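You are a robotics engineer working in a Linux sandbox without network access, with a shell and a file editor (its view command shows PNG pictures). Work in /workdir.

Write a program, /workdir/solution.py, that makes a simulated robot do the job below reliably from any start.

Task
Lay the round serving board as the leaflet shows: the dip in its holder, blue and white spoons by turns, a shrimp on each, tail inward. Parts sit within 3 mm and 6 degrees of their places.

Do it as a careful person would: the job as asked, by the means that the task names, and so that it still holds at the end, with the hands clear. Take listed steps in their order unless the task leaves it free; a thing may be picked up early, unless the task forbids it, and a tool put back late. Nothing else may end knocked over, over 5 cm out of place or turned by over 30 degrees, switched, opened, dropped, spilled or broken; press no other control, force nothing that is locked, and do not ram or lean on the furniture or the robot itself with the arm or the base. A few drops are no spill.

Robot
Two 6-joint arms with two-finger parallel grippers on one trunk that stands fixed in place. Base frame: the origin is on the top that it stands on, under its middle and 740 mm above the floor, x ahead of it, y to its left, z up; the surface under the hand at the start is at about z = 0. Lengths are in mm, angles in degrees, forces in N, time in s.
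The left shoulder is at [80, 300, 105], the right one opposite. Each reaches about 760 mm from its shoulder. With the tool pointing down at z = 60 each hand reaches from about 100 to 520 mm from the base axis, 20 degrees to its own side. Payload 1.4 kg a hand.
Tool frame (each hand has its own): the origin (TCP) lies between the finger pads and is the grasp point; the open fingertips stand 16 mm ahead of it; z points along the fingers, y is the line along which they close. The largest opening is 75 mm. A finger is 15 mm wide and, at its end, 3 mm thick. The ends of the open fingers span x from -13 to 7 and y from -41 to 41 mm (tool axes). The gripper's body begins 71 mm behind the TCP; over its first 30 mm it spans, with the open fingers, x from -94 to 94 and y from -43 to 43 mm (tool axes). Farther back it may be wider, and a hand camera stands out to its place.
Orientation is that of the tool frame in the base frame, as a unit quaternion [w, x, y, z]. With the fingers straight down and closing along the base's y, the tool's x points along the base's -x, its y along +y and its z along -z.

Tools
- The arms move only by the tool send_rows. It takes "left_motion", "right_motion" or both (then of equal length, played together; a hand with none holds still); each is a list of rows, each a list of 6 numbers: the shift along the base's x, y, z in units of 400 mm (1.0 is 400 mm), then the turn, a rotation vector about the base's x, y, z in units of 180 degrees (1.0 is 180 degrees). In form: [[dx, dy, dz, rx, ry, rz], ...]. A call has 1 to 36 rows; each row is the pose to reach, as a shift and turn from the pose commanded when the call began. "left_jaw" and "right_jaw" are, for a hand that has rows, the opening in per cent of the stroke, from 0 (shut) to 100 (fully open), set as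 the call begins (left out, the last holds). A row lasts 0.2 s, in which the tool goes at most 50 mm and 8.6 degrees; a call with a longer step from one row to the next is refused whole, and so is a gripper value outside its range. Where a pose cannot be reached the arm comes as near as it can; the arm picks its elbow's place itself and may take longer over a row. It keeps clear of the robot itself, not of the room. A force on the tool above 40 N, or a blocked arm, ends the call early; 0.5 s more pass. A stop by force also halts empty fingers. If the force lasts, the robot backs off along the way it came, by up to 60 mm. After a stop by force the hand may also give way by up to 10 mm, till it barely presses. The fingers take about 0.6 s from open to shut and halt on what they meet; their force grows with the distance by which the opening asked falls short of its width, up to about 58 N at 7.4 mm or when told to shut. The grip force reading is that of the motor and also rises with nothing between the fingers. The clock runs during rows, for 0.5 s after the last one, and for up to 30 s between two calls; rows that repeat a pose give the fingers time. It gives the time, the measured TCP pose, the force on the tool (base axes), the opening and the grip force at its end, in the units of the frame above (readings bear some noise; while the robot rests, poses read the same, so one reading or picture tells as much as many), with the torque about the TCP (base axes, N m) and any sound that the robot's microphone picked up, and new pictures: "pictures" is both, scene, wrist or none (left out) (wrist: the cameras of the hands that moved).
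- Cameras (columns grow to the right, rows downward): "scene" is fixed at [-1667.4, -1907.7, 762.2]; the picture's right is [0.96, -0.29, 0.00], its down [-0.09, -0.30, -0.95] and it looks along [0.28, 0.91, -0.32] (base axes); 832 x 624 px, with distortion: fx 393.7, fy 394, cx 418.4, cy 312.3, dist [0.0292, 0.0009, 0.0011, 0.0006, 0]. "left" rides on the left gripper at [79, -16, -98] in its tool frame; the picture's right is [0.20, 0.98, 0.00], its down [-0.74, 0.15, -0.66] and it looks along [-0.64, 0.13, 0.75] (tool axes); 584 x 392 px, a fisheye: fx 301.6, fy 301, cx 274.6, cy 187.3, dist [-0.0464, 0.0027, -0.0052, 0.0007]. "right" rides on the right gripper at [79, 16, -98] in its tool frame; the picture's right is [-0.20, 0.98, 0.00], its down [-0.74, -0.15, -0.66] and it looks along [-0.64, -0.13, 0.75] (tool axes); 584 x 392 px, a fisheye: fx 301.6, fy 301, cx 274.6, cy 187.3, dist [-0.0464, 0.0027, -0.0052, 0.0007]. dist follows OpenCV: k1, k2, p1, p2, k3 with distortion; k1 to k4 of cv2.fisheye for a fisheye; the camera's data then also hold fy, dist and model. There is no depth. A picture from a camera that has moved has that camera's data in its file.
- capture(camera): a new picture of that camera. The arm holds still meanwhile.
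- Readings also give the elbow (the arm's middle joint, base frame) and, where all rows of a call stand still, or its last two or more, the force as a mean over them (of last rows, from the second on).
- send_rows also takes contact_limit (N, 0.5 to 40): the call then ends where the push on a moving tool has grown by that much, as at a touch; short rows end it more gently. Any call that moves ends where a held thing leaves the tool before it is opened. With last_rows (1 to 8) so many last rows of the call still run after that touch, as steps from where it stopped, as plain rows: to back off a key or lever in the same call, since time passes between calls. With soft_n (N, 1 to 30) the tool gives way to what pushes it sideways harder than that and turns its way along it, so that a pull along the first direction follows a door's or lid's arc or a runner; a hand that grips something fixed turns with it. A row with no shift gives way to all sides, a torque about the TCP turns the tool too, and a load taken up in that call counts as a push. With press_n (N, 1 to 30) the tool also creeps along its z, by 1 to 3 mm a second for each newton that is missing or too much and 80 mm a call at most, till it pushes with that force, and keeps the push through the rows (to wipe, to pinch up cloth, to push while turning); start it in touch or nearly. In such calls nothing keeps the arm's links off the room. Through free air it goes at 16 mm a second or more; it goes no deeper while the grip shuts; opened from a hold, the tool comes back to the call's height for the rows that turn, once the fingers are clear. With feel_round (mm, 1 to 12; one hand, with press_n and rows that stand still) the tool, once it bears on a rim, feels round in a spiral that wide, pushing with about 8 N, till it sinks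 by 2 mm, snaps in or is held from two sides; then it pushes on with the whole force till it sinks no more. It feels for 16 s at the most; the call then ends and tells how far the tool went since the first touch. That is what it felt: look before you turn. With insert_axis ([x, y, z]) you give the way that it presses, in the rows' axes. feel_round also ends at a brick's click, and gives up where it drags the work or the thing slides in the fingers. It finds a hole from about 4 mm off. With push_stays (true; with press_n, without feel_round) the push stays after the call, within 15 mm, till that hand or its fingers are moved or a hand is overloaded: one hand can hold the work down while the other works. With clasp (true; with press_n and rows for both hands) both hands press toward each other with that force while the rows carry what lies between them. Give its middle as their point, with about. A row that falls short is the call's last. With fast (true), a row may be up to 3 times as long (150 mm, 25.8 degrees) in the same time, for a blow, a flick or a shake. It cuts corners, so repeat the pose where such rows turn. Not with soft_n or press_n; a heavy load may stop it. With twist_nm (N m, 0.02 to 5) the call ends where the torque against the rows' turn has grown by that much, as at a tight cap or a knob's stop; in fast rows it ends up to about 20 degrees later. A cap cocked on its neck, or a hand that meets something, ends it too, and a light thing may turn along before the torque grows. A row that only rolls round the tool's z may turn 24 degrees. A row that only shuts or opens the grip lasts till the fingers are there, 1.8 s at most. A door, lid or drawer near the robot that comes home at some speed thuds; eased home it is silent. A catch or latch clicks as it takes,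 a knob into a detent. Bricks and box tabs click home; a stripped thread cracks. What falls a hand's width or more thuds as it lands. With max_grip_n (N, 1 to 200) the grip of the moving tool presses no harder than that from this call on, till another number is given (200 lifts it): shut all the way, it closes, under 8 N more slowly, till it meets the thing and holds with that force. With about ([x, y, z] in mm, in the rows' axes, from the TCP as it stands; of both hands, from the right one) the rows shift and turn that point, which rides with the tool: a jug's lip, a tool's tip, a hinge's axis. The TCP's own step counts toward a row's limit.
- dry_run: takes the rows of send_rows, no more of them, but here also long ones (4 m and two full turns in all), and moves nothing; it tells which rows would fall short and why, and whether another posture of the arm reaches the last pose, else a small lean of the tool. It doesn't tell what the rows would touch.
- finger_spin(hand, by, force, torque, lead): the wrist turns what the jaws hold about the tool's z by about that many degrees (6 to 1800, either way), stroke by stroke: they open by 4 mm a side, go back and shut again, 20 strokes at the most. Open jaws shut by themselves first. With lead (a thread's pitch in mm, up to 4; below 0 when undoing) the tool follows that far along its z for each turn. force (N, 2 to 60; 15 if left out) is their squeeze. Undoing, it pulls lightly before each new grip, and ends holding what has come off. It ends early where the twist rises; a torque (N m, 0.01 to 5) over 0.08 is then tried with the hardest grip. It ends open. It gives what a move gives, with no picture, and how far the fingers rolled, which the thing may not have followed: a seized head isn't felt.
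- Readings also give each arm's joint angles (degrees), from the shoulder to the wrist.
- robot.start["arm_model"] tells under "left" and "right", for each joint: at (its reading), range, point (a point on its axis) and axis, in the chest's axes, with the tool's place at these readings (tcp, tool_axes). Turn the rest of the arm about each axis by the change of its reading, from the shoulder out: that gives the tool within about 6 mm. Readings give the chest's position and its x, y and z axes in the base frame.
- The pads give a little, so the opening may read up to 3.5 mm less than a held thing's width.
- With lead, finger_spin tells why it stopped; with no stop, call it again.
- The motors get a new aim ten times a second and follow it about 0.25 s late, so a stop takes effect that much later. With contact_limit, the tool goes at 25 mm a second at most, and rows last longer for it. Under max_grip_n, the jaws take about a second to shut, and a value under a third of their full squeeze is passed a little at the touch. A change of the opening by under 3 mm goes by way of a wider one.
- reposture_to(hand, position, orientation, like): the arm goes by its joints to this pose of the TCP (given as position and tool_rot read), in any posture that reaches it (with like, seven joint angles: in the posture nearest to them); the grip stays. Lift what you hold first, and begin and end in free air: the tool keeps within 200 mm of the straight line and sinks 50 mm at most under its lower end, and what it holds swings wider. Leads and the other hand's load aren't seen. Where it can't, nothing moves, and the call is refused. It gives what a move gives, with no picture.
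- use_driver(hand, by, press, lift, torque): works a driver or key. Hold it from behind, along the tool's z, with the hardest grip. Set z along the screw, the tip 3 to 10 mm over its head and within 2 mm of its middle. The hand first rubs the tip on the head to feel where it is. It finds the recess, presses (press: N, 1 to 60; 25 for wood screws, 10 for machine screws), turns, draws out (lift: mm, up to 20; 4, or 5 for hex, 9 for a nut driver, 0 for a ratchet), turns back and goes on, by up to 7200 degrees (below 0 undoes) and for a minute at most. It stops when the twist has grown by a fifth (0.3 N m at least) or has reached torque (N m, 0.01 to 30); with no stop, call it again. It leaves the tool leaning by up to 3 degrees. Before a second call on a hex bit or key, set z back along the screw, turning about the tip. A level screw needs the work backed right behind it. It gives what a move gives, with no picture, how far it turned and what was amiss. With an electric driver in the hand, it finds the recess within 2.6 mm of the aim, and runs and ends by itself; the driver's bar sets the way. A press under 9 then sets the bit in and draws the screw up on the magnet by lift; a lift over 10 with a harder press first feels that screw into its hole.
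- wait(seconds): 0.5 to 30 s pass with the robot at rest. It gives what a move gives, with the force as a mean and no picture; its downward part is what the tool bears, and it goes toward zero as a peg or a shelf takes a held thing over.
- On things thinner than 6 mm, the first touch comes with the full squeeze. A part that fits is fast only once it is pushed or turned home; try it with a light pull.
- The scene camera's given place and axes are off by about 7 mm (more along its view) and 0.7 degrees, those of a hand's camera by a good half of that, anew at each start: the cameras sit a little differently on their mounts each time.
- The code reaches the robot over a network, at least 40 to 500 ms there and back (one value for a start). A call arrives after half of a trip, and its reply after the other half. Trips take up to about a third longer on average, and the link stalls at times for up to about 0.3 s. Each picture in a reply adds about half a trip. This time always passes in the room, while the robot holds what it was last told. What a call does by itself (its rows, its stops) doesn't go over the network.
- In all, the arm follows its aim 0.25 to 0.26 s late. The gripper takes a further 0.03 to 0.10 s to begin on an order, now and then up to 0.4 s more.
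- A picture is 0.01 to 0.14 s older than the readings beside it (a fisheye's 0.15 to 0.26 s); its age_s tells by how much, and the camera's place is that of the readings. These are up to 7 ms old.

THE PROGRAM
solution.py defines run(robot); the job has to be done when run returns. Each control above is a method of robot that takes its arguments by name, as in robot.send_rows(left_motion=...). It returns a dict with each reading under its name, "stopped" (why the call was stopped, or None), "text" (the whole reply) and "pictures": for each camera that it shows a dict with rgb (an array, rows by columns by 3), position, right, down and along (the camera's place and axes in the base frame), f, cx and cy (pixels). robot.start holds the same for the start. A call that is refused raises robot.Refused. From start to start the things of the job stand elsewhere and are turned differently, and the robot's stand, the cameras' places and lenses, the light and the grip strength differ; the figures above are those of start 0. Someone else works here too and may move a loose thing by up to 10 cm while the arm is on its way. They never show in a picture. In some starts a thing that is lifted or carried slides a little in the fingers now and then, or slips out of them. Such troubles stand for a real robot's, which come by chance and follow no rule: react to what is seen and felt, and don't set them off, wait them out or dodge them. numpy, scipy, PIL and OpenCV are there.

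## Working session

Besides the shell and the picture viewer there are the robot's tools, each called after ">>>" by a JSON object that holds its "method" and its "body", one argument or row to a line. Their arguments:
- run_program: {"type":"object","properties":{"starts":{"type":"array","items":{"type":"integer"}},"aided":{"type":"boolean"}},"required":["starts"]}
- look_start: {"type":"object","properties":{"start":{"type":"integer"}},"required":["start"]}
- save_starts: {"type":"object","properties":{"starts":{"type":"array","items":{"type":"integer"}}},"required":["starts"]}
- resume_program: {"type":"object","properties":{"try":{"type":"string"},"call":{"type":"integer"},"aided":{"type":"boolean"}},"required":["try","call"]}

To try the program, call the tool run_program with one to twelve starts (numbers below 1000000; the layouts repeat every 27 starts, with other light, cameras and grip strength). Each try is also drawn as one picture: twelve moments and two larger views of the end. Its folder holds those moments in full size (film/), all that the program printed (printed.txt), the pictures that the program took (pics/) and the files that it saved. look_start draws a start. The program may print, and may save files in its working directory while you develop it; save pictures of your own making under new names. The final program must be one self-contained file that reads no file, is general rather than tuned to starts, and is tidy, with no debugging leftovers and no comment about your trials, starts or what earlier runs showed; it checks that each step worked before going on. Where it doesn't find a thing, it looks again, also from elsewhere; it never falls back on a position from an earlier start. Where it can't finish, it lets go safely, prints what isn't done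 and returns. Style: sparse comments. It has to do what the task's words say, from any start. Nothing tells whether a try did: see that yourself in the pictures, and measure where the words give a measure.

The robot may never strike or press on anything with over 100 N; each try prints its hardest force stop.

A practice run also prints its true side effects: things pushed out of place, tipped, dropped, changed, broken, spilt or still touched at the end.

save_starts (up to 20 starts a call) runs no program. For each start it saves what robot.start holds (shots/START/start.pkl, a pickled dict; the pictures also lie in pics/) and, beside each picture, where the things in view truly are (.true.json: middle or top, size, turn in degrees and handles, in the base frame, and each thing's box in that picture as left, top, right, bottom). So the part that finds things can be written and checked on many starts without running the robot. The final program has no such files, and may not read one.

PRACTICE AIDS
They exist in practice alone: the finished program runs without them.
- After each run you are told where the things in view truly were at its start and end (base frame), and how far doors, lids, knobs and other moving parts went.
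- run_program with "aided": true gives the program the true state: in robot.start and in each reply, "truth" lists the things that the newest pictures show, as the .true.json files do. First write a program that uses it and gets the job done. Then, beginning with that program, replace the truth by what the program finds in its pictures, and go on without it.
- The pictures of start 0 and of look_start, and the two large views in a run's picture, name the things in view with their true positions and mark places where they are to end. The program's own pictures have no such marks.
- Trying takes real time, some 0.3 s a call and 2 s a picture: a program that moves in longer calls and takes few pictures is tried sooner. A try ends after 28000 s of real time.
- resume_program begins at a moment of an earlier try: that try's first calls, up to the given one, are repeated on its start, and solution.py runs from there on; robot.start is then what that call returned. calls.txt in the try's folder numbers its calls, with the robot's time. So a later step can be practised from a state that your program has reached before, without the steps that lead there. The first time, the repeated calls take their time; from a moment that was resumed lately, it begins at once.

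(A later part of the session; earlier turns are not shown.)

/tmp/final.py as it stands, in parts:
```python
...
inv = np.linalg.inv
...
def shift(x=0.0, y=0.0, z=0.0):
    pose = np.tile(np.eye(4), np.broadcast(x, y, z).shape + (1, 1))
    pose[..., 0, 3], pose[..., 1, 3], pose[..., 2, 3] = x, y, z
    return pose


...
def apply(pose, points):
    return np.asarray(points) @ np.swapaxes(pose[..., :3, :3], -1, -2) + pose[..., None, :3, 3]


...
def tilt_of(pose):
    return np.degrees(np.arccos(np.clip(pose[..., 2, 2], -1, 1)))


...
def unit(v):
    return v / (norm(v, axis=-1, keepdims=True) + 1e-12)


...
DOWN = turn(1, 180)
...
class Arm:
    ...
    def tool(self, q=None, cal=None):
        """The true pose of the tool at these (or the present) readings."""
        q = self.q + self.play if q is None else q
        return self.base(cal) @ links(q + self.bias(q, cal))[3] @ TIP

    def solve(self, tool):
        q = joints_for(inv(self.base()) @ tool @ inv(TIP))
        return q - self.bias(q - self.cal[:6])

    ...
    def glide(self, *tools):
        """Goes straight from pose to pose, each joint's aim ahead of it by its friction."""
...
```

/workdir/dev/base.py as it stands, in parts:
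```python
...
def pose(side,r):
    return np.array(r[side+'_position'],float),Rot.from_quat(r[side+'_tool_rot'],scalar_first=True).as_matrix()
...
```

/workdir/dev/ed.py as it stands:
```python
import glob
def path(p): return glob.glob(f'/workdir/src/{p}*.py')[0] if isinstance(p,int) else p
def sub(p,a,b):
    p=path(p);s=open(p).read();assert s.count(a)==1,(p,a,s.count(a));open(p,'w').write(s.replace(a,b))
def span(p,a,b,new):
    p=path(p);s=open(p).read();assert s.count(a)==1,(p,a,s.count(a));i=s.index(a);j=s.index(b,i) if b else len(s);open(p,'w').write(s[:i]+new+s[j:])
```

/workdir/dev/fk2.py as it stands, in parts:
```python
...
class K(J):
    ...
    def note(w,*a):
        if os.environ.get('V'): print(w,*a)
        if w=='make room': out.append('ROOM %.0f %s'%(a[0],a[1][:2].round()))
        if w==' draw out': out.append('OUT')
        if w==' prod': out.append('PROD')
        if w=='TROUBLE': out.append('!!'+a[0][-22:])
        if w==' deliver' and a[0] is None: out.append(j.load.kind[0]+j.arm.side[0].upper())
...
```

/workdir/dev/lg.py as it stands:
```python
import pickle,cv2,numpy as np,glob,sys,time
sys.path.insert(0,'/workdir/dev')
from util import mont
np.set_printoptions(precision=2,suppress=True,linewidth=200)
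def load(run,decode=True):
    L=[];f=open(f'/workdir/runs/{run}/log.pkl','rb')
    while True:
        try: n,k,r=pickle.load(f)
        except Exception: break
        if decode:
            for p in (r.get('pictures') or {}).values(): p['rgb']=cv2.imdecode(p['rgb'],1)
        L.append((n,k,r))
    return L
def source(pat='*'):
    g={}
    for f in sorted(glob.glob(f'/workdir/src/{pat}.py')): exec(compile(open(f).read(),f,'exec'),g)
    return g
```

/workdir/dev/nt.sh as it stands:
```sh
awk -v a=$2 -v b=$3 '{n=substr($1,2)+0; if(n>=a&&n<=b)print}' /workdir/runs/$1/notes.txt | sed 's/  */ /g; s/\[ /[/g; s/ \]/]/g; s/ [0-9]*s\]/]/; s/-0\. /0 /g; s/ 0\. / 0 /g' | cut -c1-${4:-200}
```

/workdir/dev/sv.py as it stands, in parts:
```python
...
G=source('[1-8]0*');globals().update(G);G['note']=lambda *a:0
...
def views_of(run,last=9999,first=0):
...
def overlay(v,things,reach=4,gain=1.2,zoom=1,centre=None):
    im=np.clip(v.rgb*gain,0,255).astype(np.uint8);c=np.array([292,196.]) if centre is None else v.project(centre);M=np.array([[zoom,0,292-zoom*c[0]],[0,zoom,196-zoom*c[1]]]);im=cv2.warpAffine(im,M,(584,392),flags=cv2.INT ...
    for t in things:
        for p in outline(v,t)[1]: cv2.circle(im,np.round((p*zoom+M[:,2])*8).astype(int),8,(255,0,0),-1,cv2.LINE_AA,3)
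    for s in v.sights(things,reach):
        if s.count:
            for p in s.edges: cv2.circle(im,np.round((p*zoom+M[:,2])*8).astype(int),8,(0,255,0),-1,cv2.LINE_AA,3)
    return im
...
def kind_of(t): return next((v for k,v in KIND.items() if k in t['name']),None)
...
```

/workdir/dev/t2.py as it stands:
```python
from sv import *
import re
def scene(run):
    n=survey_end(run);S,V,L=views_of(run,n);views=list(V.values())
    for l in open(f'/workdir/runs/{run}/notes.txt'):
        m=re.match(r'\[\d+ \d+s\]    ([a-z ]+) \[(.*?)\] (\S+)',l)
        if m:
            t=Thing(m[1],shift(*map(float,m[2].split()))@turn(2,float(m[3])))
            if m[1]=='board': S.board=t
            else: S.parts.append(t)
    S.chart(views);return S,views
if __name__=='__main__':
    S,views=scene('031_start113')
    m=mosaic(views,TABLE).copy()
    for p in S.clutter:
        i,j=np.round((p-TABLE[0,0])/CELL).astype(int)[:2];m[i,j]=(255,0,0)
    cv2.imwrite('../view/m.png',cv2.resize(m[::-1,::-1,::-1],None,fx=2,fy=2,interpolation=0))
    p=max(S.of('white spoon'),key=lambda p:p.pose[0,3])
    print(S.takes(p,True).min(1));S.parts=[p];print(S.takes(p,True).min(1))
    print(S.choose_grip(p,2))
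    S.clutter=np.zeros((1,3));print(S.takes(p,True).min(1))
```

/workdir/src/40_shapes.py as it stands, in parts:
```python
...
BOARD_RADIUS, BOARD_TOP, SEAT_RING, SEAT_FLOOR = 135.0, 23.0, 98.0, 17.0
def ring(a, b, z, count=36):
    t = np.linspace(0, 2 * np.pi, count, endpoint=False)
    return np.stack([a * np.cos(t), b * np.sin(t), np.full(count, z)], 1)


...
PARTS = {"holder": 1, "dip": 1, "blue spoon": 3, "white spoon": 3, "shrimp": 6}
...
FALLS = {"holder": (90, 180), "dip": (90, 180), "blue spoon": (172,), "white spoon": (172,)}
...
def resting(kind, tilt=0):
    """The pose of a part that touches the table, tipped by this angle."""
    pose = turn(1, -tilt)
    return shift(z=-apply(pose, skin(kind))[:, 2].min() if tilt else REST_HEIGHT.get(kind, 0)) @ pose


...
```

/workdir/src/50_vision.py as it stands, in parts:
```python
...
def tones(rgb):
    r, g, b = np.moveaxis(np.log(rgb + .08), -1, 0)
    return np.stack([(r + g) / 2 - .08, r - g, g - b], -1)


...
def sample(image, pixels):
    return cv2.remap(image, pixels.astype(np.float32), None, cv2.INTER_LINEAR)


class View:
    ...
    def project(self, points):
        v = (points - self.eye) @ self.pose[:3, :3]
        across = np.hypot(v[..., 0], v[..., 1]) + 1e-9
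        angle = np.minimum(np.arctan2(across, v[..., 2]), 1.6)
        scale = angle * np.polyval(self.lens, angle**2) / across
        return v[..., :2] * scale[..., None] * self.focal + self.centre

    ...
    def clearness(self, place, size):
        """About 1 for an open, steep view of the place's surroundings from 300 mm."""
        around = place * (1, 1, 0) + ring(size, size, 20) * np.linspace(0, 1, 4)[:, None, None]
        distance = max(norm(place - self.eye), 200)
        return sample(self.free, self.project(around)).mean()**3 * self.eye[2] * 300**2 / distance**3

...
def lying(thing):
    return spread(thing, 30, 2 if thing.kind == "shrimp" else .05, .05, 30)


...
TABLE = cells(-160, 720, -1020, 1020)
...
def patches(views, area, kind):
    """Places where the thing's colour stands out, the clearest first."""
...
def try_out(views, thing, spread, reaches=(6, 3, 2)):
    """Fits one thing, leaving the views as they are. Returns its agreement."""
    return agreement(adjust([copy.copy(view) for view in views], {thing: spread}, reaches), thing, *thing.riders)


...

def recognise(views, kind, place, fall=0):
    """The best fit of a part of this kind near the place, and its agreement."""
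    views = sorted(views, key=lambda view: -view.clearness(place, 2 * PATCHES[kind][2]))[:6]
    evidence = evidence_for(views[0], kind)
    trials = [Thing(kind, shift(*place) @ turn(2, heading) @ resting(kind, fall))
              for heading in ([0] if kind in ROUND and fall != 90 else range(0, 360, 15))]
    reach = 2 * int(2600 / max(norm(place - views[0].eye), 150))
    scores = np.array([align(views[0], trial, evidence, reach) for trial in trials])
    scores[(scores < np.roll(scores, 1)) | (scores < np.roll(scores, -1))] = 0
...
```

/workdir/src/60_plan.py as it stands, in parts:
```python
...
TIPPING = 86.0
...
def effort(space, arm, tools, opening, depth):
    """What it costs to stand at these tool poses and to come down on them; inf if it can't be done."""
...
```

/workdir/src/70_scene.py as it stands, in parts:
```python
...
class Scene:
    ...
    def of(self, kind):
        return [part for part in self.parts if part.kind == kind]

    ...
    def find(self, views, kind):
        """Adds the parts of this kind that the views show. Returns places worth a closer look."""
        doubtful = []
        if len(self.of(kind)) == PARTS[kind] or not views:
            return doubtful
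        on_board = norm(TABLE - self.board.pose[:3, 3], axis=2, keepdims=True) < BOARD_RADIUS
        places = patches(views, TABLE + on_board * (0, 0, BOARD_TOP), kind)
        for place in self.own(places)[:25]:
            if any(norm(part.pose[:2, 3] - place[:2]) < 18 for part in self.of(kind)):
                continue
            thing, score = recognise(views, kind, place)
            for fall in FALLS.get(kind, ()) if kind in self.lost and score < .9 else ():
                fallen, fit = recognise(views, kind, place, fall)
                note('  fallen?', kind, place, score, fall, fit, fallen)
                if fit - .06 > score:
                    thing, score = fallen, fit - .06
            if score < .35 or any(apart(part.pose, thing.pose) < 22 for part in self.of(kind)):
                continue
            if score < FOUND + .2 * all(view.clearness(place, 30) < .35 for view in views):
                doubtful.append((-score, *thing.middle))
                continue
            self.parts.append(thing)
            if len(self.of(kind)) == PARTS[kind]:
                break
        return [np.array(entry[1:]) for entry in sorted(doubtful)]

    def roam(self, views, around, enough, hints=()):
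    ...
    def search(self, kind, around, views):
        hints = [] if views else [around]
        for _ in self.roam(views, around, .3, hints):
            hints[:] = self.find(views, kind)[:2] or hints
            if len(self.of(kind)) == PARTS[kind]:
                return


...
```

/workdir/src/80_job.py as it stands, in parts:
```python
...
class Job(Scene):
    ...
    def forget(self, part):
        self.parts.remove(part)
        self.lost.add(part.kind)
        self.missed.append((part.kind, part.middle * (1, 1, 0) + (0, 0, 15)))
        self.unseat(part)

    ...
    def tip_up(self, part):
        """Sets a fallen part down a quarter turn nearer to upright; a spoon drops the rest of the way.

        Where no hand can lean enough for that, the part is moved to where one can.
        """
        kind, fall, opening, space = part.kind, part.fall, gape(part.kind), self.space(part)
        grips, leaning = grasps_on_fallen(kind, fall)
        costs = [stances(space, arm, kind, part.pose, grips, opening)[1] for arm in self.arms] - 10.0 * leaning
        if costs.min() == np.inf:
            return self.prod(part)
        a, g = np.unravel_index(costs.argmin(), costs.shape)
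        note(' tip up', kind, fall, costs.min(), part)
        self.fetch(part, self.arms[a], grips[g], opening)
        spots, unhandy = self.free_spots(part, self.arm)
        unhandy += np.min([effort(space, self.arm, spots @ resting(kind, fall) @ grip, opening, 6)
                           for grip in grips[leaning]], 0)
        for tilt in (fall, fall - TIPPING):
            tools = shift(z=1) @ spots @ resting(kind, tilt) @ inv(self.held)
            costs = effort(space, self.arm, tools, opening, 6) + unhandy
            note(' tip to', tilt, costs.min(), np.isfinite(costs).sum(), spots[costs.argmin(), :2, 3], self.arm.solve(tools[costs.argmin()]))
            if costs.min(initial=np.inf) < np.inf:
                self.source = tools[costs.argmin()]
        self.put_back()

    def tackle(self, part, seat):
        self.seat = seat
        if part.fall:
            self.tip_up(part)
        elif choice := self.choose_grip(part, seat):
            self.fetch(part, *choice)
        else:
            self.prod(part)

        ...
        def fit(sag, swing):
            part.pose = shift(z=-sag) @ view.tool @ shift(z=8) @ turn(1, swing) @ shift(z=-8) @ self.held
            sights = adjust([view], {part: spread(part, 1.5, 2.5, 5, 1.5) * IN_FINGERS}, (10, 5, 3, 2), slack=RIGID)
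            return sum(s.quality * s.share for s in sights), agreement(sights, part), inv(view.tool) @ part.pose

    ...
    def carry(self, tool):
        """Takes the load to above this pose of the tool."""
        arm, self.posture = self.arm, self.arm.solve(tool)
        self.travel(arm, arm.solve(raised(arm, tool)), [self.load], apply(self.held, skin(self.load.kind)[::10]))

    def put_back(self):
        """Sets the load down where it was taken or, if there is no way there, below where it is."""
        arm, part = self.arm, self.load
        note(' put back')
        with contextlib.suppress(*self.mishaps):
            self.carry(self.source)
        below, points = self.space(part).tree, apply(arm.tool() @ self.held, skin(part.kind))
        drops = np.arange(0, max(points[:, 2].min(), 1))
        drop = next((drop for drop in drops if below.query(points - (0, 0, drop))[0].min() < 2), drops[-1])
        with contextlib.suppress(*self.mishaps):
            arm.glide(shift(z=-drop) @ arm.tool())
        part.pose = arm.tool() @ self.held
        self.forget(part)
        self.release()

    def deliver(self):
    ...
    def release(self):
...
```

>>> {"method": "run_program", "body": {
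  "starts": [9,12],
  "aided": true
}}

```text
start 9: the program ran to its end; ended at 1190 s after 420 calls; force stops 0; side effects: none; picture: runs/036_start9/film.png
truly, at the start (base frame, mm): round serving board middle [279.0, -77.0, 12.0], turned -88.0 degrees; blue tasting spoon middle [65.0, 110.0, 17.0], turned -100.0 degrees; baked kataifi shrimp middle [308.0, -258.0, 14.0], turned 158.0 degrees; white tasting spoon middle [205.0, 319.0, 17.0], turned 112.0 degrees; baked kataifi shrimp middle [198.0, -394.0, 18.0], turned -71.0 degrees; blue tasting spoon middle [234.0, 164.0, 17.0], turned 78.0 degrees; baked kataifi shrimp middle [267.0, -377.0, 18.0], turned -103.0 degrees; white tasting spoon middle [295.0, 373.0, 17.0], turned 95.0 degrees; baked kataifi shrimp middle [253.0, -472.0, 18.0], turned -94.0 degrees; blue tasting spoon middle [364.0, 194.0, 17.0], turned -91.0 degrees; baked kataifi shrimp middle [323.0, -384.0, 18.0], turned -95.0 degrees; white tasting spoon middle [473.0, 335.0, 17.0], turned 69.0 degrees; baked kataifi shrimp middle [424.0, -363.0, 14.0], turned -83.0 degrees; copper dip holder middle [481.0, 190.0, 14.0], turned -127.0 degrees; pepper dip cup middle [444.0, -274.0, 21.0], turned -94.0 degrees; aluminium oven tray middle [259.0, -425.0, 6.0], turned -97.0 degrees
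truly, at the end (base frame, mm): 
Not done: 1 x holder not in place.
Not done: 1 x dip not in place.
Not done: 3 x blue spoon not in place.
Not done: 3 x white spoon not in place.
Not done: 6 x shrimp not in place.
real 1035 s, cpu 206 s, 187 pics

start 12: the program ran to its end; ended at 2495 s after 728 calls; force stops 0; side effects: none; picture: runs/036_start12/film.png
truly, at the start (base frame, mm): round serving board middle [260.0, 34.0, 12.0], turned 20.0 degrees; blue tasting spoon middle [210.0, 286.0, 17.0], turned 93.0 degrees; white tasting spoon middle [190.0, 479.0, 17.0], turned -2.0 degrees; baked kataifi shrimp middle [228.0, -342.0, 18.0], turned -94.0 degrees; blue tasting spoon middle [300.0, 295.0, 17.0], turned 76.0 degrees; baked kataifi shrimp middle [247.0, -223.0, 18.0], turned -2.0 degrees; white tasting spoon middle [309.0, 485.0, 17.0], turned 93.0 degrees; baked kataifi shrimp middle [292.0, -338.0, 18.0], turned 50.0 degrees; blue tasting spoon middle [377.0, 335.0, 17.0], turned 90.0 degrees; baked kataifi shrimp middle [343.0, -246.0, 18.0], turned -88.0 degrees; white tasting spoon middle [450.0, 486.0, 17.0], turned -2.0 degrees; baked kataifi shrimp middle [418.0, -193.0, 14.0], turned -102.0 degrees; copper dip holder middle [489.0, 340.0, 14.0], turned -83.0 degrees; pepper dip cup middle [554.0, -282.0, 21.0], turned 56.0 degrees; aluminium oven tray middle [285.0, -295.0, 6.0], turned -90.0 degrees; leaflet middle [602.0, -6.0, 133.0], turned -89.0 degrees
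truly, at the end (base frame, mm): round serving board middle [260.0, 34.0, 12.0], turned 20.0 degrees; blue tasting spoon middle [212.0, 400.0, 11.0], turned -45.0 degrees; baked kataifi shrimp middle [143.0, -218.0, 14.0], turned 113.0 degrees; white tasting spoon middle [61.0, 571.0, 17.0], turned 176.0 degrees; baked kataifi shrimp middle [228.0, -342.0, 18.0], turned -94.0 degrees; blue tasting spoon middle [300.0, 295.0, 17.0], turned 78.0 degrees; baked kataifi shrimp middle [247.0, -223.0, 18.0], turned -2.0 degrees; white tasting spoon middle [309.0, 485.0, 17.0], turned 93.0 degrees; baked kataifi shrimp middle [292.0, -338.0, 18.0], turned 50.0 degrees; blue tasting spoon middle [334.0, 259.0, 22.0], turned 145.0 degrees; baked kataifi shrimp middle [343.0, -246.0, 18.0], turned -88.0 degrees; white tasting spoon middle [450.0, 486.0, 17.0], turned -2.0 degrees; baked kataifi shrimp middle [418.0, -193.0, 14.0], turned -102.0 degrees; copper dip holder middle [250.0, 453.0, 14.0], turned -65.0 degrees; pepper dip cup middle [445.0, -353.0, 24.0], turned 64.0 degrees; spacer sleeve middle [125.0, -730.0, 31.0], turned -90.0 degrees
Not done: 1 x holder not in place.
Not done: 1 x dip not in place.
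Not done: 3 x blue spoon not in place.
Not done: 3 x white spoon not in place.
Not done: 6 x shrimp not in place.
real 2160 s, cpu 701 s, 323 pics
```

```bash
cd /workdir; for s in 9 12; do grep -h "PROBE\|tip \|TROUB\|prod" runs/036_start$s/notes.txt | sed 's/  */ /g' | cut -c1-140 | head -50; echo; done
```

```text
[63 188s] PROBE upset blue spoon 116 73 [388.8 471.5 108.6]
[67 197s] PROBE now blue spoon 3 [172] est-true [-7. -3.3 0.4] yaw 0.9 tilt 172.0/171 z [-15.0, 37.0]
[67 197s] tip up blue spoon 172 -9.02 est-true [-7. -3.3 0.4] yaw 0.9 tilt 172.0/171 z [-15.0, 37.0]
[79 219s] tip to 172 1.7 99 [382.9 455. ] [ 35.6 6. 37.8 16.6 -31.5 38.5]
[79 219s] tip to 86.0 2.28 13 [361.5 378.6] [-11.3 24.5 26.1 53.2 41.4 68.1]
[88 246s] PROBE now blue spoon 3 [] est-true [-6.3 -2.9 0. ] yaw 0.7 tilt 0.0/0 z [0.0, 34.0]
[105 284s] PROBE upset white spoon 116 109 [504.4 479.3 142.9]
[109 296s] PROBE now white spoon 3 [172] est-true [-7.5 -2.5 0.4] yaw 0.0 tilt 172.0/171 z [-15.0, 37.0]
[109 296s] tip up white spoon 172 -8.22 est-true [-7.5 -2.5 0.4] yaw 0.0 tilt 172.0/171 z [-15.0, 37.0]
[128 329s] tip to 172 1.85 50 [472.3 444.4] [ 27.6 16.3 29.8 3.3 -29. 24.9]
[128 329s] tip to 86.0 2.68 21 [211.5 467.5] [ 75.5 19.8 28.2 67.5 -33.5 -45.8]
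[137 353s] PROBE now white spoon 3 [] est-true [ 7. 3.3 -0. ] yaw 0.1 tilt 0.0/0 z [0.0, 34.0]
[154 389s] PROBE upset holder 90 1 [212.1 221.1 28.5]
[158 400s] PROBE now holder 1 [90] est-true [6.2 1.9 0.7] yaw 0.0 tilt 90.0/90 z [-6.0, 62.0]
[158 400s] tip up holder 90 -9.55 est-true [6.2 1.9 0.7] yaw 0.0 tilt 90.0/90 z [-6.0, 62.0]
[170 424s] tip to 90 0.8 125 [232.2 218.9] [ 11.8 -32.7 62.8 48.9 -48. 72.9]
[170 424s] tip to 4.0 2.59 8 [189.5 234.4] [ 30. -0.4 58.6 57. -35.3 -48.5]
[179 455s] PROBE now holder 1 [] est-true [-2.7 3.3 0.3] yaw 0.0 tilt 0.0/0 z [0.0, 28.0]
[195 497s] PROBE upset holder 128 85 [390. 470.7 120.5]
[199 508s] PROBE now holder 1 [180] est-true [ 4.8 -6.7 -0.5] yaw 0.0 tilt 180.0/180 z [0.0, 28.0]
[199 508s] tip up holder 180 -8.62 est-true [ 4.8 -6.7 -0.5] yaw 0.0 tilt 180.0/180 z [0.0, 28.0]
[209 529s] TROUBLE Trouble('stopped in row 8 (left hand): the held thing left the tool; the commanded pose is now the measured one')
[210 532s] TROUBLE Astray('the holder is not in the fingers')
[214 544s] PROBE now holder 1 [] 
[230 579s] PROBE upset dip 90 1 [ 334.5 -582.9 27.5]
[290 868s] PROBE now dip 0 []
[308 917s] PROBE upset white spoon 116 61 [247.1 219.1 96.2]
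[312 928s] PROBE now white spoon 3 [172] 
[312 928s] tip up white spoon 172 0.78 
[324 952s] tip to 172 1.86 82 [212.3 252.2] [ -8.1 -16.1 52.1 51.1 -2.2 -41.6]
[324 952s] tip to 86.0 inf 0 [182.9 225.8] [ -7.8 58.3 17.5 97. -22.1 -4.4]
[333 977s] PROBE now white spoon 3 [172] 
[333 977s] tip up white spoon 172 -8.95 
[343 1000s] tip to 172 2.21 74 [212.3 252.2] [-42.7 -38. 66.8 46.1 32.6 -69.9]
[343 1000s] tip to 86.0 3.04 13 [219.1 218.8] [ 12.9 16.2 42.4 64.9 -38.4 -40.4]
[352 1024s] PROBE now white spoon 3 [] 
[377 1085s] PROBE upset blue spoon 116 55 [ 522.2 -526.9 85.5]
[381 1097s] PROBE now blue spoon 3 [172] 
[381 1097s] tip up blue spoon 172 -8.88 
[393 1120s] TROUBLE Trouble('stopped in row 8 (right hand): the held thing left the tool; the commanded pose is now the measured one')
[394 1123s] TROUBLE Astray('the blue spoon is not in the fingers')
[398 1134s] PROBE now blue spoon 3 [172] 
[398 1134s] tip up blue spoon 172 -8.76 
[410 1156s] tip to 172 2.0 98 [ 513.7 -480.3] [ -7.6 44. -12. 52.4 -29.8 -97.6]
[410 1156s] tip to 86.0 3.67 23 [ 131.4 -600.3] [ -97.2 18.3 21.5 64.5 53.8 -104.8]
[419 1186s] PROBE now blue spoon 3 [] 

[62 171s] PROBE upset blue spoon 116 73 [395.7 208.1 110.1]
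[66 181s] PROBE now blue spoon 3 [172] est-true [ 15.5 8. -10.6] yaw 1.3 tilt 172.0/159 z [-16.0, 60.0]
[66 181s] tip up blue spoon 172 -9.02 est-true [ 15.5 8. -10.6] yaw 1.3 tilt 172.0/159 z [-16.0, 60.0]
[68 185s] TROUBLE Astray('the blue spoon is not where it was')
[133 417s] PROBE now blue spoon 2 [] est-true [-1.8 13. 0. ] yaw -0.2 tilt 0.1/0 z [0.0, 34.0]
[149 454s] PROBE upset white spoon 116 55 [178.6 575.6 91.5]
[153 464s] PROBE now white spoon 3 [172] est-true [15.2 -3.2 0.4] yaw 0.1 tilt 172.0/171 z [-15.0, 37.0]
[153 464s] tip up white spoon 172 -9.02 est-true [15.2 -3.2 0.4] yaw 0.1 tilt 172.0/171 z [-15.0, 37.0]
[167 487s] tip to 172 1.78 129 [139.6 569.6] [ 88.2 -8.4 48.2 24.1 -31.8 54.6]
[167 487s] tip to 86.0 2.31 21 [ 89.8 569.6] [116. 18.3 34. 50.8 -44. -65.1]
[176 513s] PROBE now white spoon 3 [] est-true [15.6 -2. -0. ] yaw 0.1 tilt 0.0/0 z [0.0, 34.0]
[192 548s] PROBE upset holder 90 1 [395.9 204.6 31.8]
[196 558s] PROBE now holder 1 [90] est-true [ -3.7 -13.9 0.7] yaw 0.0 tilt 90.0/90 z [-12.0, 68.0]
[196 558s] tip up holder 90 -9.64 est-true [ -3.7 -13.9 0.7] yaw 0.0 tilt 90.0/90 z [-12.0, 68.0]
[206 576s] tip to 90 0.8 229 [450.9 236. ] [ 4.8 8.7 31.4 17.2 -37.6 49.2]
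[206 576s] tip to 4.0 1.71 35 [440.2 241.3] [-30.3 43.5 -7.7 67.5 37.2 58.7]
[215 599s] PROBE now holder 1 [] est-true [-14. 2.5 0.3] yaw 0.0 tilt 0.0/0 z [0.0, 28.0]
[231 636s] PROBE upset holder 128 91 [197.5 547.7 123.7]
[235 648s] PROBE now holder 1 [] est-true [-15.3 2.3 0.3] yaw 0.0 tilt 0.0/0 z [0.0, 28.0]
[253 684s] PROBE upset dip 90 1 [ 450.4 -365.8 25. ]
[313 955s] PROBE now dip 0 []
[329 1000s] PROBE upset white spoon 116 55 [176.6 577.5 90.8]
[333 1012s] PROBE now white spoon 3 [172] est-true [14.8 -3.6 0.4] yaw 0.3 tilt 172.0/171 z [-15.0, 37.0]
[333 1012s] tip up white spoon 172 -9.03 est-true [14.8 -3.6 0.4] yaw 0.3 tilt 172.0/171 z [-15.0, 37.0]
[343 1030s] tip to 172 1.95 120 [139.6 569.6] [ 88.5 -8.3 48.9 22.8 -33. 54.7]
[343 1030s] tip to 86.0 2.34 23 [ 89.8 569.6] [115.5 17.6 34.5 49.6 -43.2 -66.2]
[352 1056s] PROBE now white spoon 3 [] est-true [15.6 0.1 -0. ] yaw -0.1 tilt 0.0/0 z [0.0, 34.0]
[366 1079s] PROBE Trouble('stopped in row 8 (left hand): the held thing left the tool; the commanded pose is now the measured one')
[425 1316s] PROBE now blue spoon 2 [172] est-true [-8.1 14.1 0.4] yaw 0.2 tilt 172.0/171 z [-15.0, 37.0]
[425 1316s] tip up blue spoon 172 0.88 est-true [-8.1 14.1 0.4] yaw 0.2 tilt 172.0/171 z [-15.0, 37.0]
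[436 1342s] tip to 172 2.23 55 [164.4 408.2] [ 18.4 -18.5 55.1 53.4 10.6 61.9]
[436 1342s] tip to 86.0 inf 0 [ 83.8 423.9] [ 20.4 15.3 54.5 85.2 46.3 -167. ]
[499 1580s] PROBE now blue spoon 2 [172] est-true [-11.9 -7.9 0.4] yaw 0.1 tilt 172.0/171 z [-15.0, 37.0]
[499 1580s] prod -18.39 left [186.1 452.4 19.1] [172.6 402.1 19.1] -15.0 -44.95
[568 1883s] PROBE now blue spoon 2 [172] est-true [-14. -5.9 0.4] yaw 0.2 tilt 172.0/171 z [-15.0, 37.0]
[568 1883s] tip up blue spoon 172 0.77 est-true [-14. -5.9 0.4] yaw 0.2 tilt 172.0/171 z [-15.0, 37.0]
[579 1913s] tip to 172 1.92 46 [164.4 408.2] [ 30.7 -25.1 56.1 53.6 -0.1 74.2]
[579 1913s] tip to 86.0 inf 0 [ 83.8 423.9] [ 17.3 31.5 52.1 88.8 44.5 -180. ]
[644 2168s] PROBE now blue spoon 2 [172] est-true [-12.1 -8.2 0.4] yaw 0.3 tilt 172.0/171 z [-15.0, 37.0]
[644 2168s] prod -18.14 left [186.6 454.2 19.1] [173.2 403.9 19.1] -15.0 -44.72
[710 2449s] PROBE now blue spoon 2 [172] est-true [-14. -6.9 0.4] yaw 0.5 tilt 172.0/171 z [-15.0, 37.0]
[710 2449s] tip up blue spoon 172 0.77 est-true [-14. -6.9 0.4] yaw 0.5 tilt 172.0/171 z [-15.0, 37.0]
[721 2477s] tip to 172 1.99 46 [164.4 408.2] [ 30.7 -25. 56.2 53.5 0. 74.8]
[721 2477s] tip to 86.0 inf 0 [ 83.8 423.9] [ 17.5 31.3 52.2 88.6 44.9 -179.2]
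```

```bash
cd /workdir; grep -h "fallen?" runs/036_start12/notes.txt | awk '{n=substr($1,2)+0} n<=133 || (n>=192 && n<=257)' | sed 's/  */ /g; s/fallen? //; s/ z \[.*//' | cut -c1-130 | awk 'NR<=8 || /holder|dip/' | head -30; grep -h "fallen?" runs/036_start9/notes.txt | grep -v dip | sed 's/  */ /g; s/fallen? //; s/est-true.*tilt//; s/ z \[.*//' | cut -c1-130 | head -30; cat dev/pv.py | head -20
```

```text
[66 181s] blue spoon [348. 244. 0.] 0.6 172 0.74 est-true [ 15.5 8. -10.6] yaw 1.3 tilt 172.0/159
[73 198s] blue spoon [348. 244. 0.] 0.38 172 0.66 est-true [ 13.3 5.7 -10.6] yaw -3.1 tilt 172.0/159
[73 198s] blue spoon [296. 344. 0.] 0.27 172 0.27 est-true [-27.5 -22.9 -5.6] yaw 158.1 tilt 172.0/0
[73 198s] blue spoon [184. 336. 0.] 0.28 172 0.26 est-true [-27.7 -30.4 -5.6] yaw 161.5 tilt 172.0/0
[77 210s] blue spoon [348. 244. 0.] 0.41 172 0.63 est-true [12.2 7.6 0.7] yaw -0.4 tilt 157.2/159
[77 210s] blue spoon [296. 336. 0.] 0.19 172 0.15 est-true [ -1.7 -25. -5.6] yaw 177.7 tilt 172.0/0
[77 210s] blue spoon [184. 328. 0.] 0.22 172 0.26 est-true [-25.2 -29.2 -5.6] yaw 161.3 tilt 172.0/0
[81 227s] blue spoon [348. 244. 0.] 0.41 172 0.63 est-true [12.2 7.6 0.7] yaw -0.4 tilt 157.2/159
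[196 558s] holder [396. 216. 0.] 0.25 90 0.8 est-true [ -3.7 -13.9 0.7] yaw 0.0 tilt 90.0/90
[196 558s] holder [396. 216. 0.] 0.74 180 0.26 est-true [13.8 -7.2 -0.3] yaw 0.0 tilt 144.4/90
[235 648s] holder [236. 448. 0.] 0.89 90 0.39 est-true [ -7.5 -12.1 14.7] yaw 0.0 tilt 90.0/0
[235 648s] holder [236. 448. 0.] 0.89 180 0.76 est-true [13.4 0.6 -0.5] yaw 0.0 tilt 180.0/0
[257 694s] dip [ 332. -220. 0.] 0.17 90 0.34 est-true [ 19. 190.1 -0.6] yaw 0.0 tilt 76.8/90
[257 694s] dip [ 332. -220. 0.] 0.28 180 0.17 est-true [ 134.5 -123.6 -3.8] yaw 0.0 tilt 180.0/90
[257 694s] dip [ 264. -360. 0.] 0.29 90 0.33 est-true [-218. -49.9 0.3] yaw 0.0 tilt 90.0/90
[257 694s] dip [ 264. -360. 0.] 0.29 180 0.27 est-true [164.8 23. -3.8] yaw 0.0 tilt 180.0/90
[257 694s] dip [ 224. -316. 0.] 0.26 90 0.27 est-true [ 127.6 -150.9 0.3] yaw 0.0 tilt 90.0/90
[257 694s] dip [ 224. -316. 0.] 0.26 180 0.25 est-true [192.1 -24.7 28.4] yaw 0.0 tilt 139.5/90
[67 197s] blue spoon [384. 452. 0.] 0.47 172 0.91  172.0/171
[109 296s] white spoon [496. 432. 0.] 0.75 172 0.95  172.0/171
[137 353s] white spoon [512. 100. 0.] 0.48 172 0.34  172.0/0
[158 400s] holder [208. 236. 0.] 0.32 90 0.75  90.0/90
[158 400s] holder [208. 236. 0.] 0.69 180 0.24  180.0/90
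[179 455s] holder [208. 220. 0.] 0.85 90 0.41  120.1/0
[179 455s] holder [208. 220. 0.] 0.85 180 0.82  180.0/0
[199 508s] holder [352. 488. 0.] 0.64 90 0.34  90.0/180
[199 508s] holder [352. 488. 0.] 0.64 180 0.81  180.0/180
[312 928s] white spoon [228. 264. 0.] 0.57 172 0.96 
[333 977s] white spoon [212. 248. 0.] 0.61 172 0.97 
[381 1097s] blue spoon [ 520. -504. 0.] 0.49 172 0.92 
[398 1134s] blue spoon [ 516. -504. 0.] 0.49 172 0.93 
from lg import *
ims=[];C={}
for a in sys.argv[3:]:
    run,idx=a.split(':');L=C[run]=C.get(run) or load(run,False)
    for i in idx.split(','):
        for p in L[int(i)][2]['pictures'].values():
            im=cv2.imdecode(p['rgb'],1);cv2.putText(im,a.split(':')[0]+':'+i,(5,385),0,.6,(255,255,0),1);ims.append(im)
mont(ims,int(sys.argv[1]),float(sys.argv[2]))
```

```bash
cd /workdir/dev; cat > u3.py <<'E'
from t2 import *
ims=[]
for run,a,b,p in (('036_start12',64,72,(348,259,15)),('036_start12',254,257,(460,-353,24)),('036_start9',231,234,(340,-570,24))):
    S,V,L=views_of(run,b,a)
    for v in list(V.values())[:4]: ims.append(cv2.resize(overlay(v,[],zoom=2,centre=np.array(p))[:,:,::-1],None,fx=.55,fy=.55))
cv2.imwrite('../view/m.png',np.vstack([np.hstack(ims[:4]),np.hstack(ims[4:8])]))
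E
python u3.py
```

```text
(no output)
```

View /workdir/view/m.png

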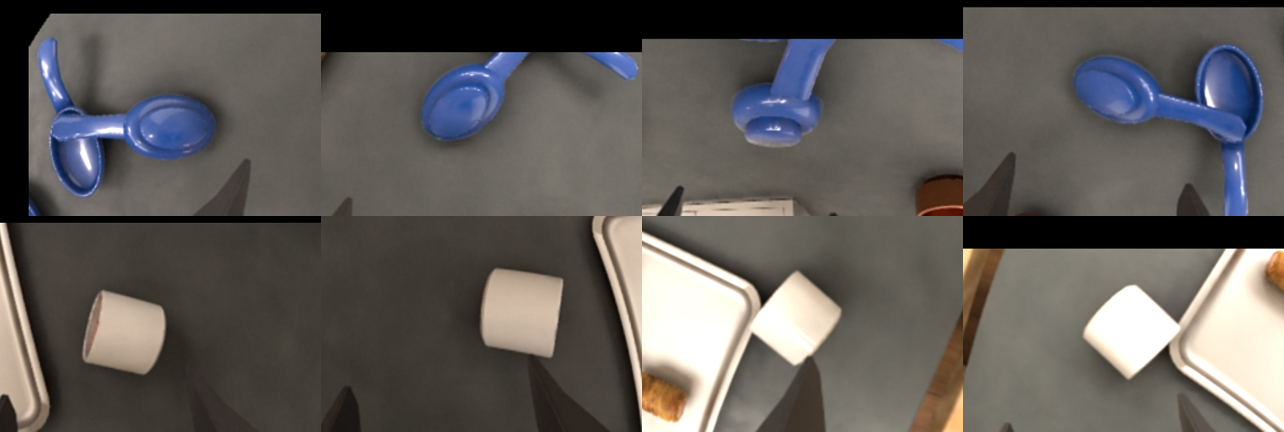

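```bash
cd /workdir/dev; cat > a.py <<'E'
from ed import *
sub(50,'''def recognise(views, kind, place, fall=0):''','''def sauce_on_top(views, dip):
    """Of the cup's two poses with this outline, the one whose top is the red end."""
    votes = 0
    for view in views:
        facing = unit(view.eye - dip.middle) @ dip.pose[:3, 2]
        pixels = view.project(apply(dip.pose, ring(8, 8, 41 * (facing > 0))))[None]
        redness = np.clip(tones(sample(view.rgb, pixels) / view.arm.grey)[..., 1] - .25, -.2, .2)
        votes += (facing - np.clip(facing, -.15, .15)) * (redness * sample(view.free, pixels)).mean()
    return dip.pose if votes >= 0 else dip.pose @ shift(z=42) @ DOWN


def recognise(views, kind, place, fall):''')
span(70,'''            thing, score = recognise(views, kind, place)
''','''            if score < .35 or''','''            fits = [recognise(views, kind, place, fall) for fall in (0, *falls)]
            thing, score = max(fits, key=lambda fit: fit[1] + .06 * (fit is fits[0]))
''')
sub(70,'''        places = patches(views, TABLE + on_board * (0, 0, BOARD_TOP), kind)
''','''        area, falls = TABLE + on_board * (0, 0, BOARD_TOP), FALLS.get(kind, ()) if kind in self.lost else ()
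        places = patches(views, area, kind)
        if kind == "dip" and falls:
            # A fallen cup may show only its china.
            places = np.vstack([places[:10], patches(views, area, "white spoon")])
''')
sub(70,'''            self.parts.append(thing)
''','''            if kind == "dip" and falls:
                thing.pose = sauce_on_top(views, thing)
            note('  found', kind, place, [round(float(fit[1]), 2) for fit in fits], thing)
            self.parts.append(thing)
''')
sub(70,'''        hints = [] if views else [around]
''','''        """Looks for all the missing parts of this kind or, starting without views, for one."""
        hints, wanted = ([], PARTS[kind]) if views else ([around], min(len(self.of(kind)) + 1, PARTS[kind]))
''')
sub(70,'''            if len(self.of(kind)) == PARTS[kind]:
                return

''','''            if len(self.of(kind)) >= wanted:
                return

''')
span(80,'''        for tilt in (fall, fall - TIPPING):''','''    def tackle(''','''        for tilt in (fall - TIPPING, fall):
            tools = shift(z=1) @ spots @ resting(kind, tilt) @ inv(self.held)
            costs = effort(space, self.arm, tools, opening, 6) + unhandy
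            note(' tip to', tilt, costs.min(), np.isfinite(costs).sum(), spots[costs.argmin(), :2, 3], self.arm.solve(tools[costs.argmin()]))
            if np.isfinite(costs).any():
                self.carry(tools[costs.argmin()])
                self.arm.glide(tools[costs.argmin()])
                return self.leave()
        self.put_back()

''')
sub(80,'''        part.pose = arm.tool() @ self.held
        self.forget(part)
        self.release()
''','''        self.leave()

    def leave(self):
        """Lets go of the load, which is then looked for anew."""
        self.load.pose = self.arm.tool() @ self.held
        self.forget(self.load)
        self.release()
''')
E
python a.py; cat > u4.py <<'E'
from t2 import *
import time
G['note']=lambda *a: print('   ',*a[:4],round(float(tilt_of(a[4].pose))),a[4].pose[:3,2].round(2)) if a[0]=='  found' else 0
for run,kind,rs in (('036_start12','dip',[(254,257),(258,262),(254,280),(254,313)]),('036_start9','dip',[(231,234),(235,240),(231,260),(231,290)]),('036_start12','blue spoon',[(63,66),(69,73),(69,81)]),('036_start9','holder',[(155,158),(176,179),(196,199),(211,214)]),('036_start9','dip',[(1,45)]),('036_start12','dip',[(1,45)])):
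    S,_=scene(run);P=[p for p in S.parts if p.kind!=kind];_,V,L=views_of(run,max(r[1] for r in rs),min(r[0] for r in rs))
    for a,b in rs:
        S.parts=list(P);S.lost={kind};vs=[v for i,v in V.items() if a<=abs(i)<=b];t=time.time();print(run,kind,a,b,len(vs));S.find(vs,kind);print('    t',round(time.time()-t,1))
    print([{k:t[k] for k in t if k not in('box','name','size','handles')} for v in V.values() for t in v.truth if kind_of(t)==kind][:1])
E
python u4.py
```

```text
036_start12 dip 254 257 2
      found dip [ 440. -352.    0.] [0.35, 0.98, 0.38] 90 [ 0.9  -0.44 -0.  ]
    t 4.1
036_start12 dip 258 262 2
    t 18.0
036_start12 dip 254 280 13
      found dip [ 436. -352.    0.] [0.39, 0.88, 0.4] 90 [-0.9   0.44  0.  ]
    t 12.9
036_start12 dip 254 313 28
      found dip [ 436. -352.    0.] [0.39, 0.88, 0.4] 90 [-0.9   0.44  0.  ]
    t 22.4
[{'centre': [445.0, -353.0, 24.0], 'yaw': 64.0, 'tilt': 90, 'foot_top_z': [-5.0, 52.0]}]
036_start9 dip 231 234 2
      found dip [ 340. -568.    0.] [0.35, 0.88, 0.36] 90 [ 0.33  0.94 -0.  ]
    t 5.1
036_start9 dip 235 240 3
    t 19.3
036_start9 dip 231 260 14
      found dip [ 340. -568.    0.] [0.33, 0.82, 0.33] 90 [ 0.33  0.94 -0.  ]
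    t 17.1
036_start9 dip 231 290 28
      found dip [ 340. -568.    0.] [0.33, 0.82, 0.33] 90 [ 0.33  0.94 -0.  ]
    t 21.7
[]
036_start12 blue spoon 63 66 2
      found blue spoon [348. 244.   0.] [0.6, 0.74] 172 [-0.11  0.08 -0.99]
      found blue spoon [280. 280.   0.] [0.82, 0.65] 0 [-0.  0.  1.]
    t 5.6
036_start12 blue spoon 69 73 2
      found blue spoon [348. 244.   0.] [0.38, 0.66] 172 [-0.11  0.09 -0.99]
      found blue spoon [196. 260.   0.] [0.88, 0.72] 0 [ 0. -0.  1.]
      found blue spoon [276. 272.   0.] [0.81, 0.72] 0 [-0.  0.  1.]
    t 3.8
036_start12 blue spoon 69 81 6
      found blue spoon [348. 244.   0.] [0.41, 0.63] 157 [-0.36  0.15 -0.92]
      found blue spoon [196. 260.   0.] [0.86, 0.47] 0 [ 0. -0.  1.]
      found blue spoon [276. 272.   0.] [0.84, 0.62] 0 [-0. -0.  1.]
    t 3.2
[{'centre': [210.0, 286.0, 17.0], 'yaw': 93.0, 'tilt': 0, 'foot_top_z': [0.0, 34.0]}]
036_start9 holder 155 158 2
      found holder [208. 236.   0.] [0.32, 0.75, 0.24] 90 [-0.26  0.97 -0.  ]
    t 0.9
036_start9 holder 176 179 2
      found holder [208. 220.   0.] [0.85, 0.41, 0.82] 0 [-0.  0.  1.]
    t 0.6
036_start9 holder 196 199 2
      found holder [352. 488.   0.] [0.64, 0.34, 0.81] 180 [-0.  0. -1.]
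    t 0.9
036_start9 holder 211 214 2
      found holder [344. 484.   0.] [0.96, 0.23, 0.97] 0 [ 0. -0.  1.]
    t 0.7
[{'centre': [209.0, 230.0, 28.0], 'yaw': -166.0, 'tilt': 90, 'foot_top_z': [-6.0, 62.0]}]
036_start9 dip 1 45 38
      found dip [ 448. -268.    0.] [0.84, 0.58, 0.84] 0 [-0.  0.  1.]
    t 6.1
[{'centre': [444.0, -274.0, 21.0], 'yaw': -94.0, 'tilt': 0, 'foot_top_z': [0.0, 41.0]}]
036_start12 dip 1 45 37
      found dip [ 548. -284.    0.] [0.74, 0.65, 0.75] 0 [-0.  0.  1.]
    t 2.8
[{'centre': [554.0, -282.0, 21.0], 'yaw': 56.0, 'tilt': 0, 'foot_top_z': [0.0, 41.0]}]
```

```bash
cd /workdir/dev; cat > u3.py <<'E'
from t2 import *
ims=[]
S,V,L=views_of('036_start12',280,254);vs=list(V.values());d,sc=recognise(vs,'dip',np.array([436,-352,0.]),90);print(d.pose[:3,2])
for view in vs:
    facing = unit(view.eye - d.middle) @ d.pose[:3, 2]
    pixels = view.project(apply(d.pose, ring(8, 8, 41 * (facing > 0))))[None]
    print(view.i,round(facing,2),tones(sample(view.rgb, pixels) / view.arm.grey).mean((0,1)).round(2),sample(view.free, pixels).mean().round(2),round(view.clearness(d.middle,30),2))
    if sample(view.free, pixels).mean()>.2 and len(ims)<4: ims.append(cv2.resize(overlay(view,[],zoom=2,centre=d.middle)[:,:,::-1],None,fx=.55,fy=.55))
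ims+=[ims[0]*0]*(4-len(ims))
for run,a,b,p in (('036_start9',176,179,(208,220,15)),('036_start9',211,214,(344,484,15)),('036_start9',196,199,(352,488,15)),('036_start9',200,203,(352,488,15))):
    S,V,L=views_of(run,b,a)
    for v in list(V.values())[:2]: ims.append(cv2.resize(overlay(v,[],zoom=2,centre=np.array(p))[:,:,::-1],None,fx=.55,fy=.55))
cv2.imwrite('../view/m.png',np.vstack([np.hstack(ims[:4]),np.hstack(ims[4:8]),np.hstack(ims[8:12])]))
E
python u3.py
```

```text
[-0.9   0.44  0.  ]
255 0.23 [0.48 0.13 0.02] 1.0 2.08
257 0.11 [ 0.8   0.03 -0.01] 1.0 2.36
259 0.49 [-0.33  0.06 -0.01] 0.0 0.0
261 0.43 [-2.61  0.    0.  ] 0.0 0.0
263 0.38 [0.11 0.6  0.23] 1.0 0.62
265 0.34 [-2.61  0.    0.  ] 0.0 0.0
267 -0.46 [-0.11  0.1   0.09] 0.56 0.57
269 -0.65 [0.14 0.09 0.07] 1.0 0.91
271 0.51 [-2.61  0.    0.  ] 0.0 0.0
273 0.54 [-0.25  0.05 -0.01] 0.0 0.0
275 0.86 [0.11 0.88 0.63] 1.0 0.29
277 0.87 [-2.61  0.    0.  ] 0.0 0.0
280 0.31 [-2.61  0.    0.  ] 0.0 0.0
```

View /workdir/view/m.png

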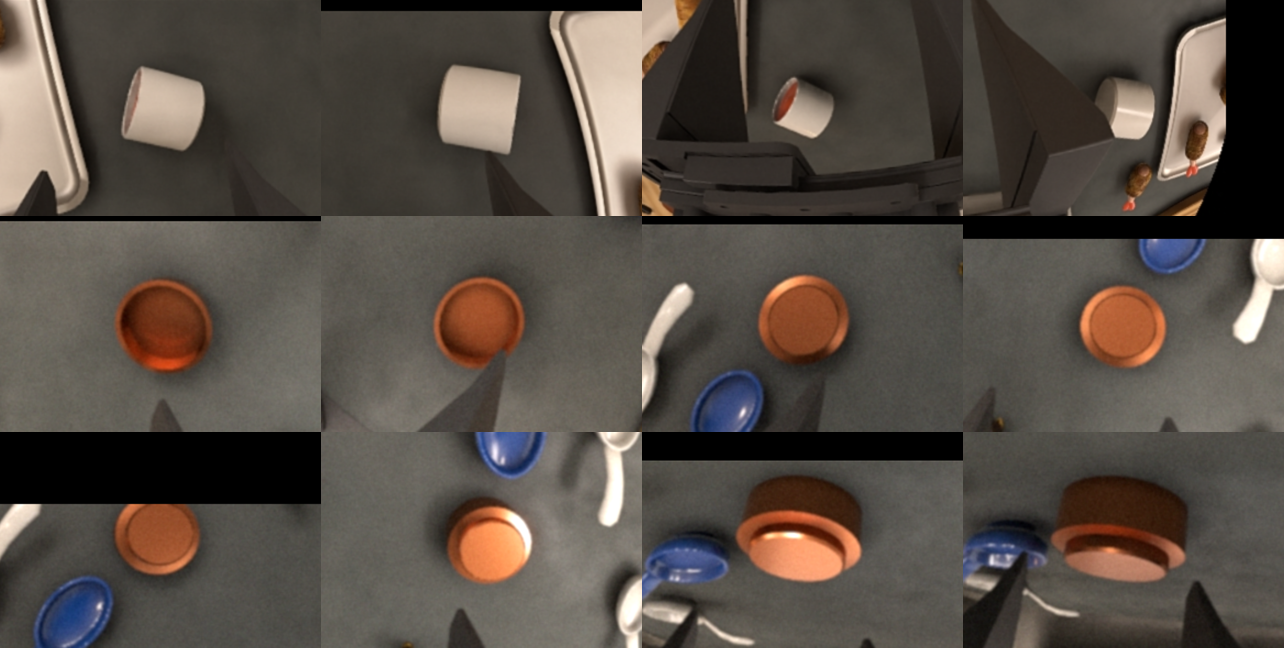

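```bash
cd /workdir/dev; cat > u5.py <<'E'
from t2 import *
import glob
def feats(vs,h):
    o=[]
    for v in sorted(vs,key=lambda v:-v.clearness(h.middle,40))[:3]:
        if v.clearness(h.middle,40)<.45: continue
        t=[tones(sample(v.rgb,v.project(apply(h.pose,ring(r,r,27.8)))[None])/v.arm.grey)[0] for r in (12,22.5,27)]
        o.append('%.2f %.2f %.2f'%tuple(np.median(x[:,1]) for x in t))
    return ' | '.join(o)
for run,a,b,p in (('036_start9',176,179,(208,220,0)),('036_start12',212,215,(428,241,0)),('036_start12',232,235,(236,448,0)),('036_start9',211,214,(344,484,0)),('036_start9',196,199,(352,488,0))):
    S,V,L=views_of(run,b,a);vs=list(V.values());h,s=recognise(vs,'holder',np.array(p,float),0);print(a,round(s,2),feats(vs,h))
for d in sorted(glob.glob('../runs/03[23]_*')):
    run=d.split('/')[-1];S,vs=scene(run);h=S.of('holder')[0];try_out(vs,h,lying(h));print(run,feats(vs,h))
E
python u5.py
```

```text
176 0.85 0.74 0.83 0.56 | 0.63 0.70 0.55
212 0.98 0.62 0.69 0.55 | 0.59 0.65 0.51
232 0.89 0.62 0.75 0.55 | 0.77 0.91 0.53
211 0.96 0.58 0.57 0.45 | 0.57 0.56 0.45
196 0.64 0.49 0.51 0.36 | 0.57 0.57 0.37
032_start138 0.54 0.60 0.49 | 0.65 0.79 0.52
032_start139 
032_start140 0.61 0.95 0.41 | 0.61 0.86 0.42
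032_start148 0.63 0.68 0.41
032_start152 0.77 0.94 0.53
032_start155 0.60 0.97 0.37
032_start156 0.78 0.88 0.54
032_start159 0.54 0.60 0.50 | 0.49 0.62 0.40
032_start167 0.59 0.93 0.38
033_start162 0.73 0.86 0.54
033_start163 0.70 0.82 0.52
033_start164 1.09 1.12 0.55 | 0.67 0.84 0.38
033_start168 0.76 0.80 0.33
033_start169 0.72 0.99 0.46
033_start171 0.75 0.93 0.52
033_start172 0.64 0.88 0.45 | 0.60 0.92 0.40
033_start176 
033_start177 0.62 0.86 0.40 | 1.14 1.22 0.56
```

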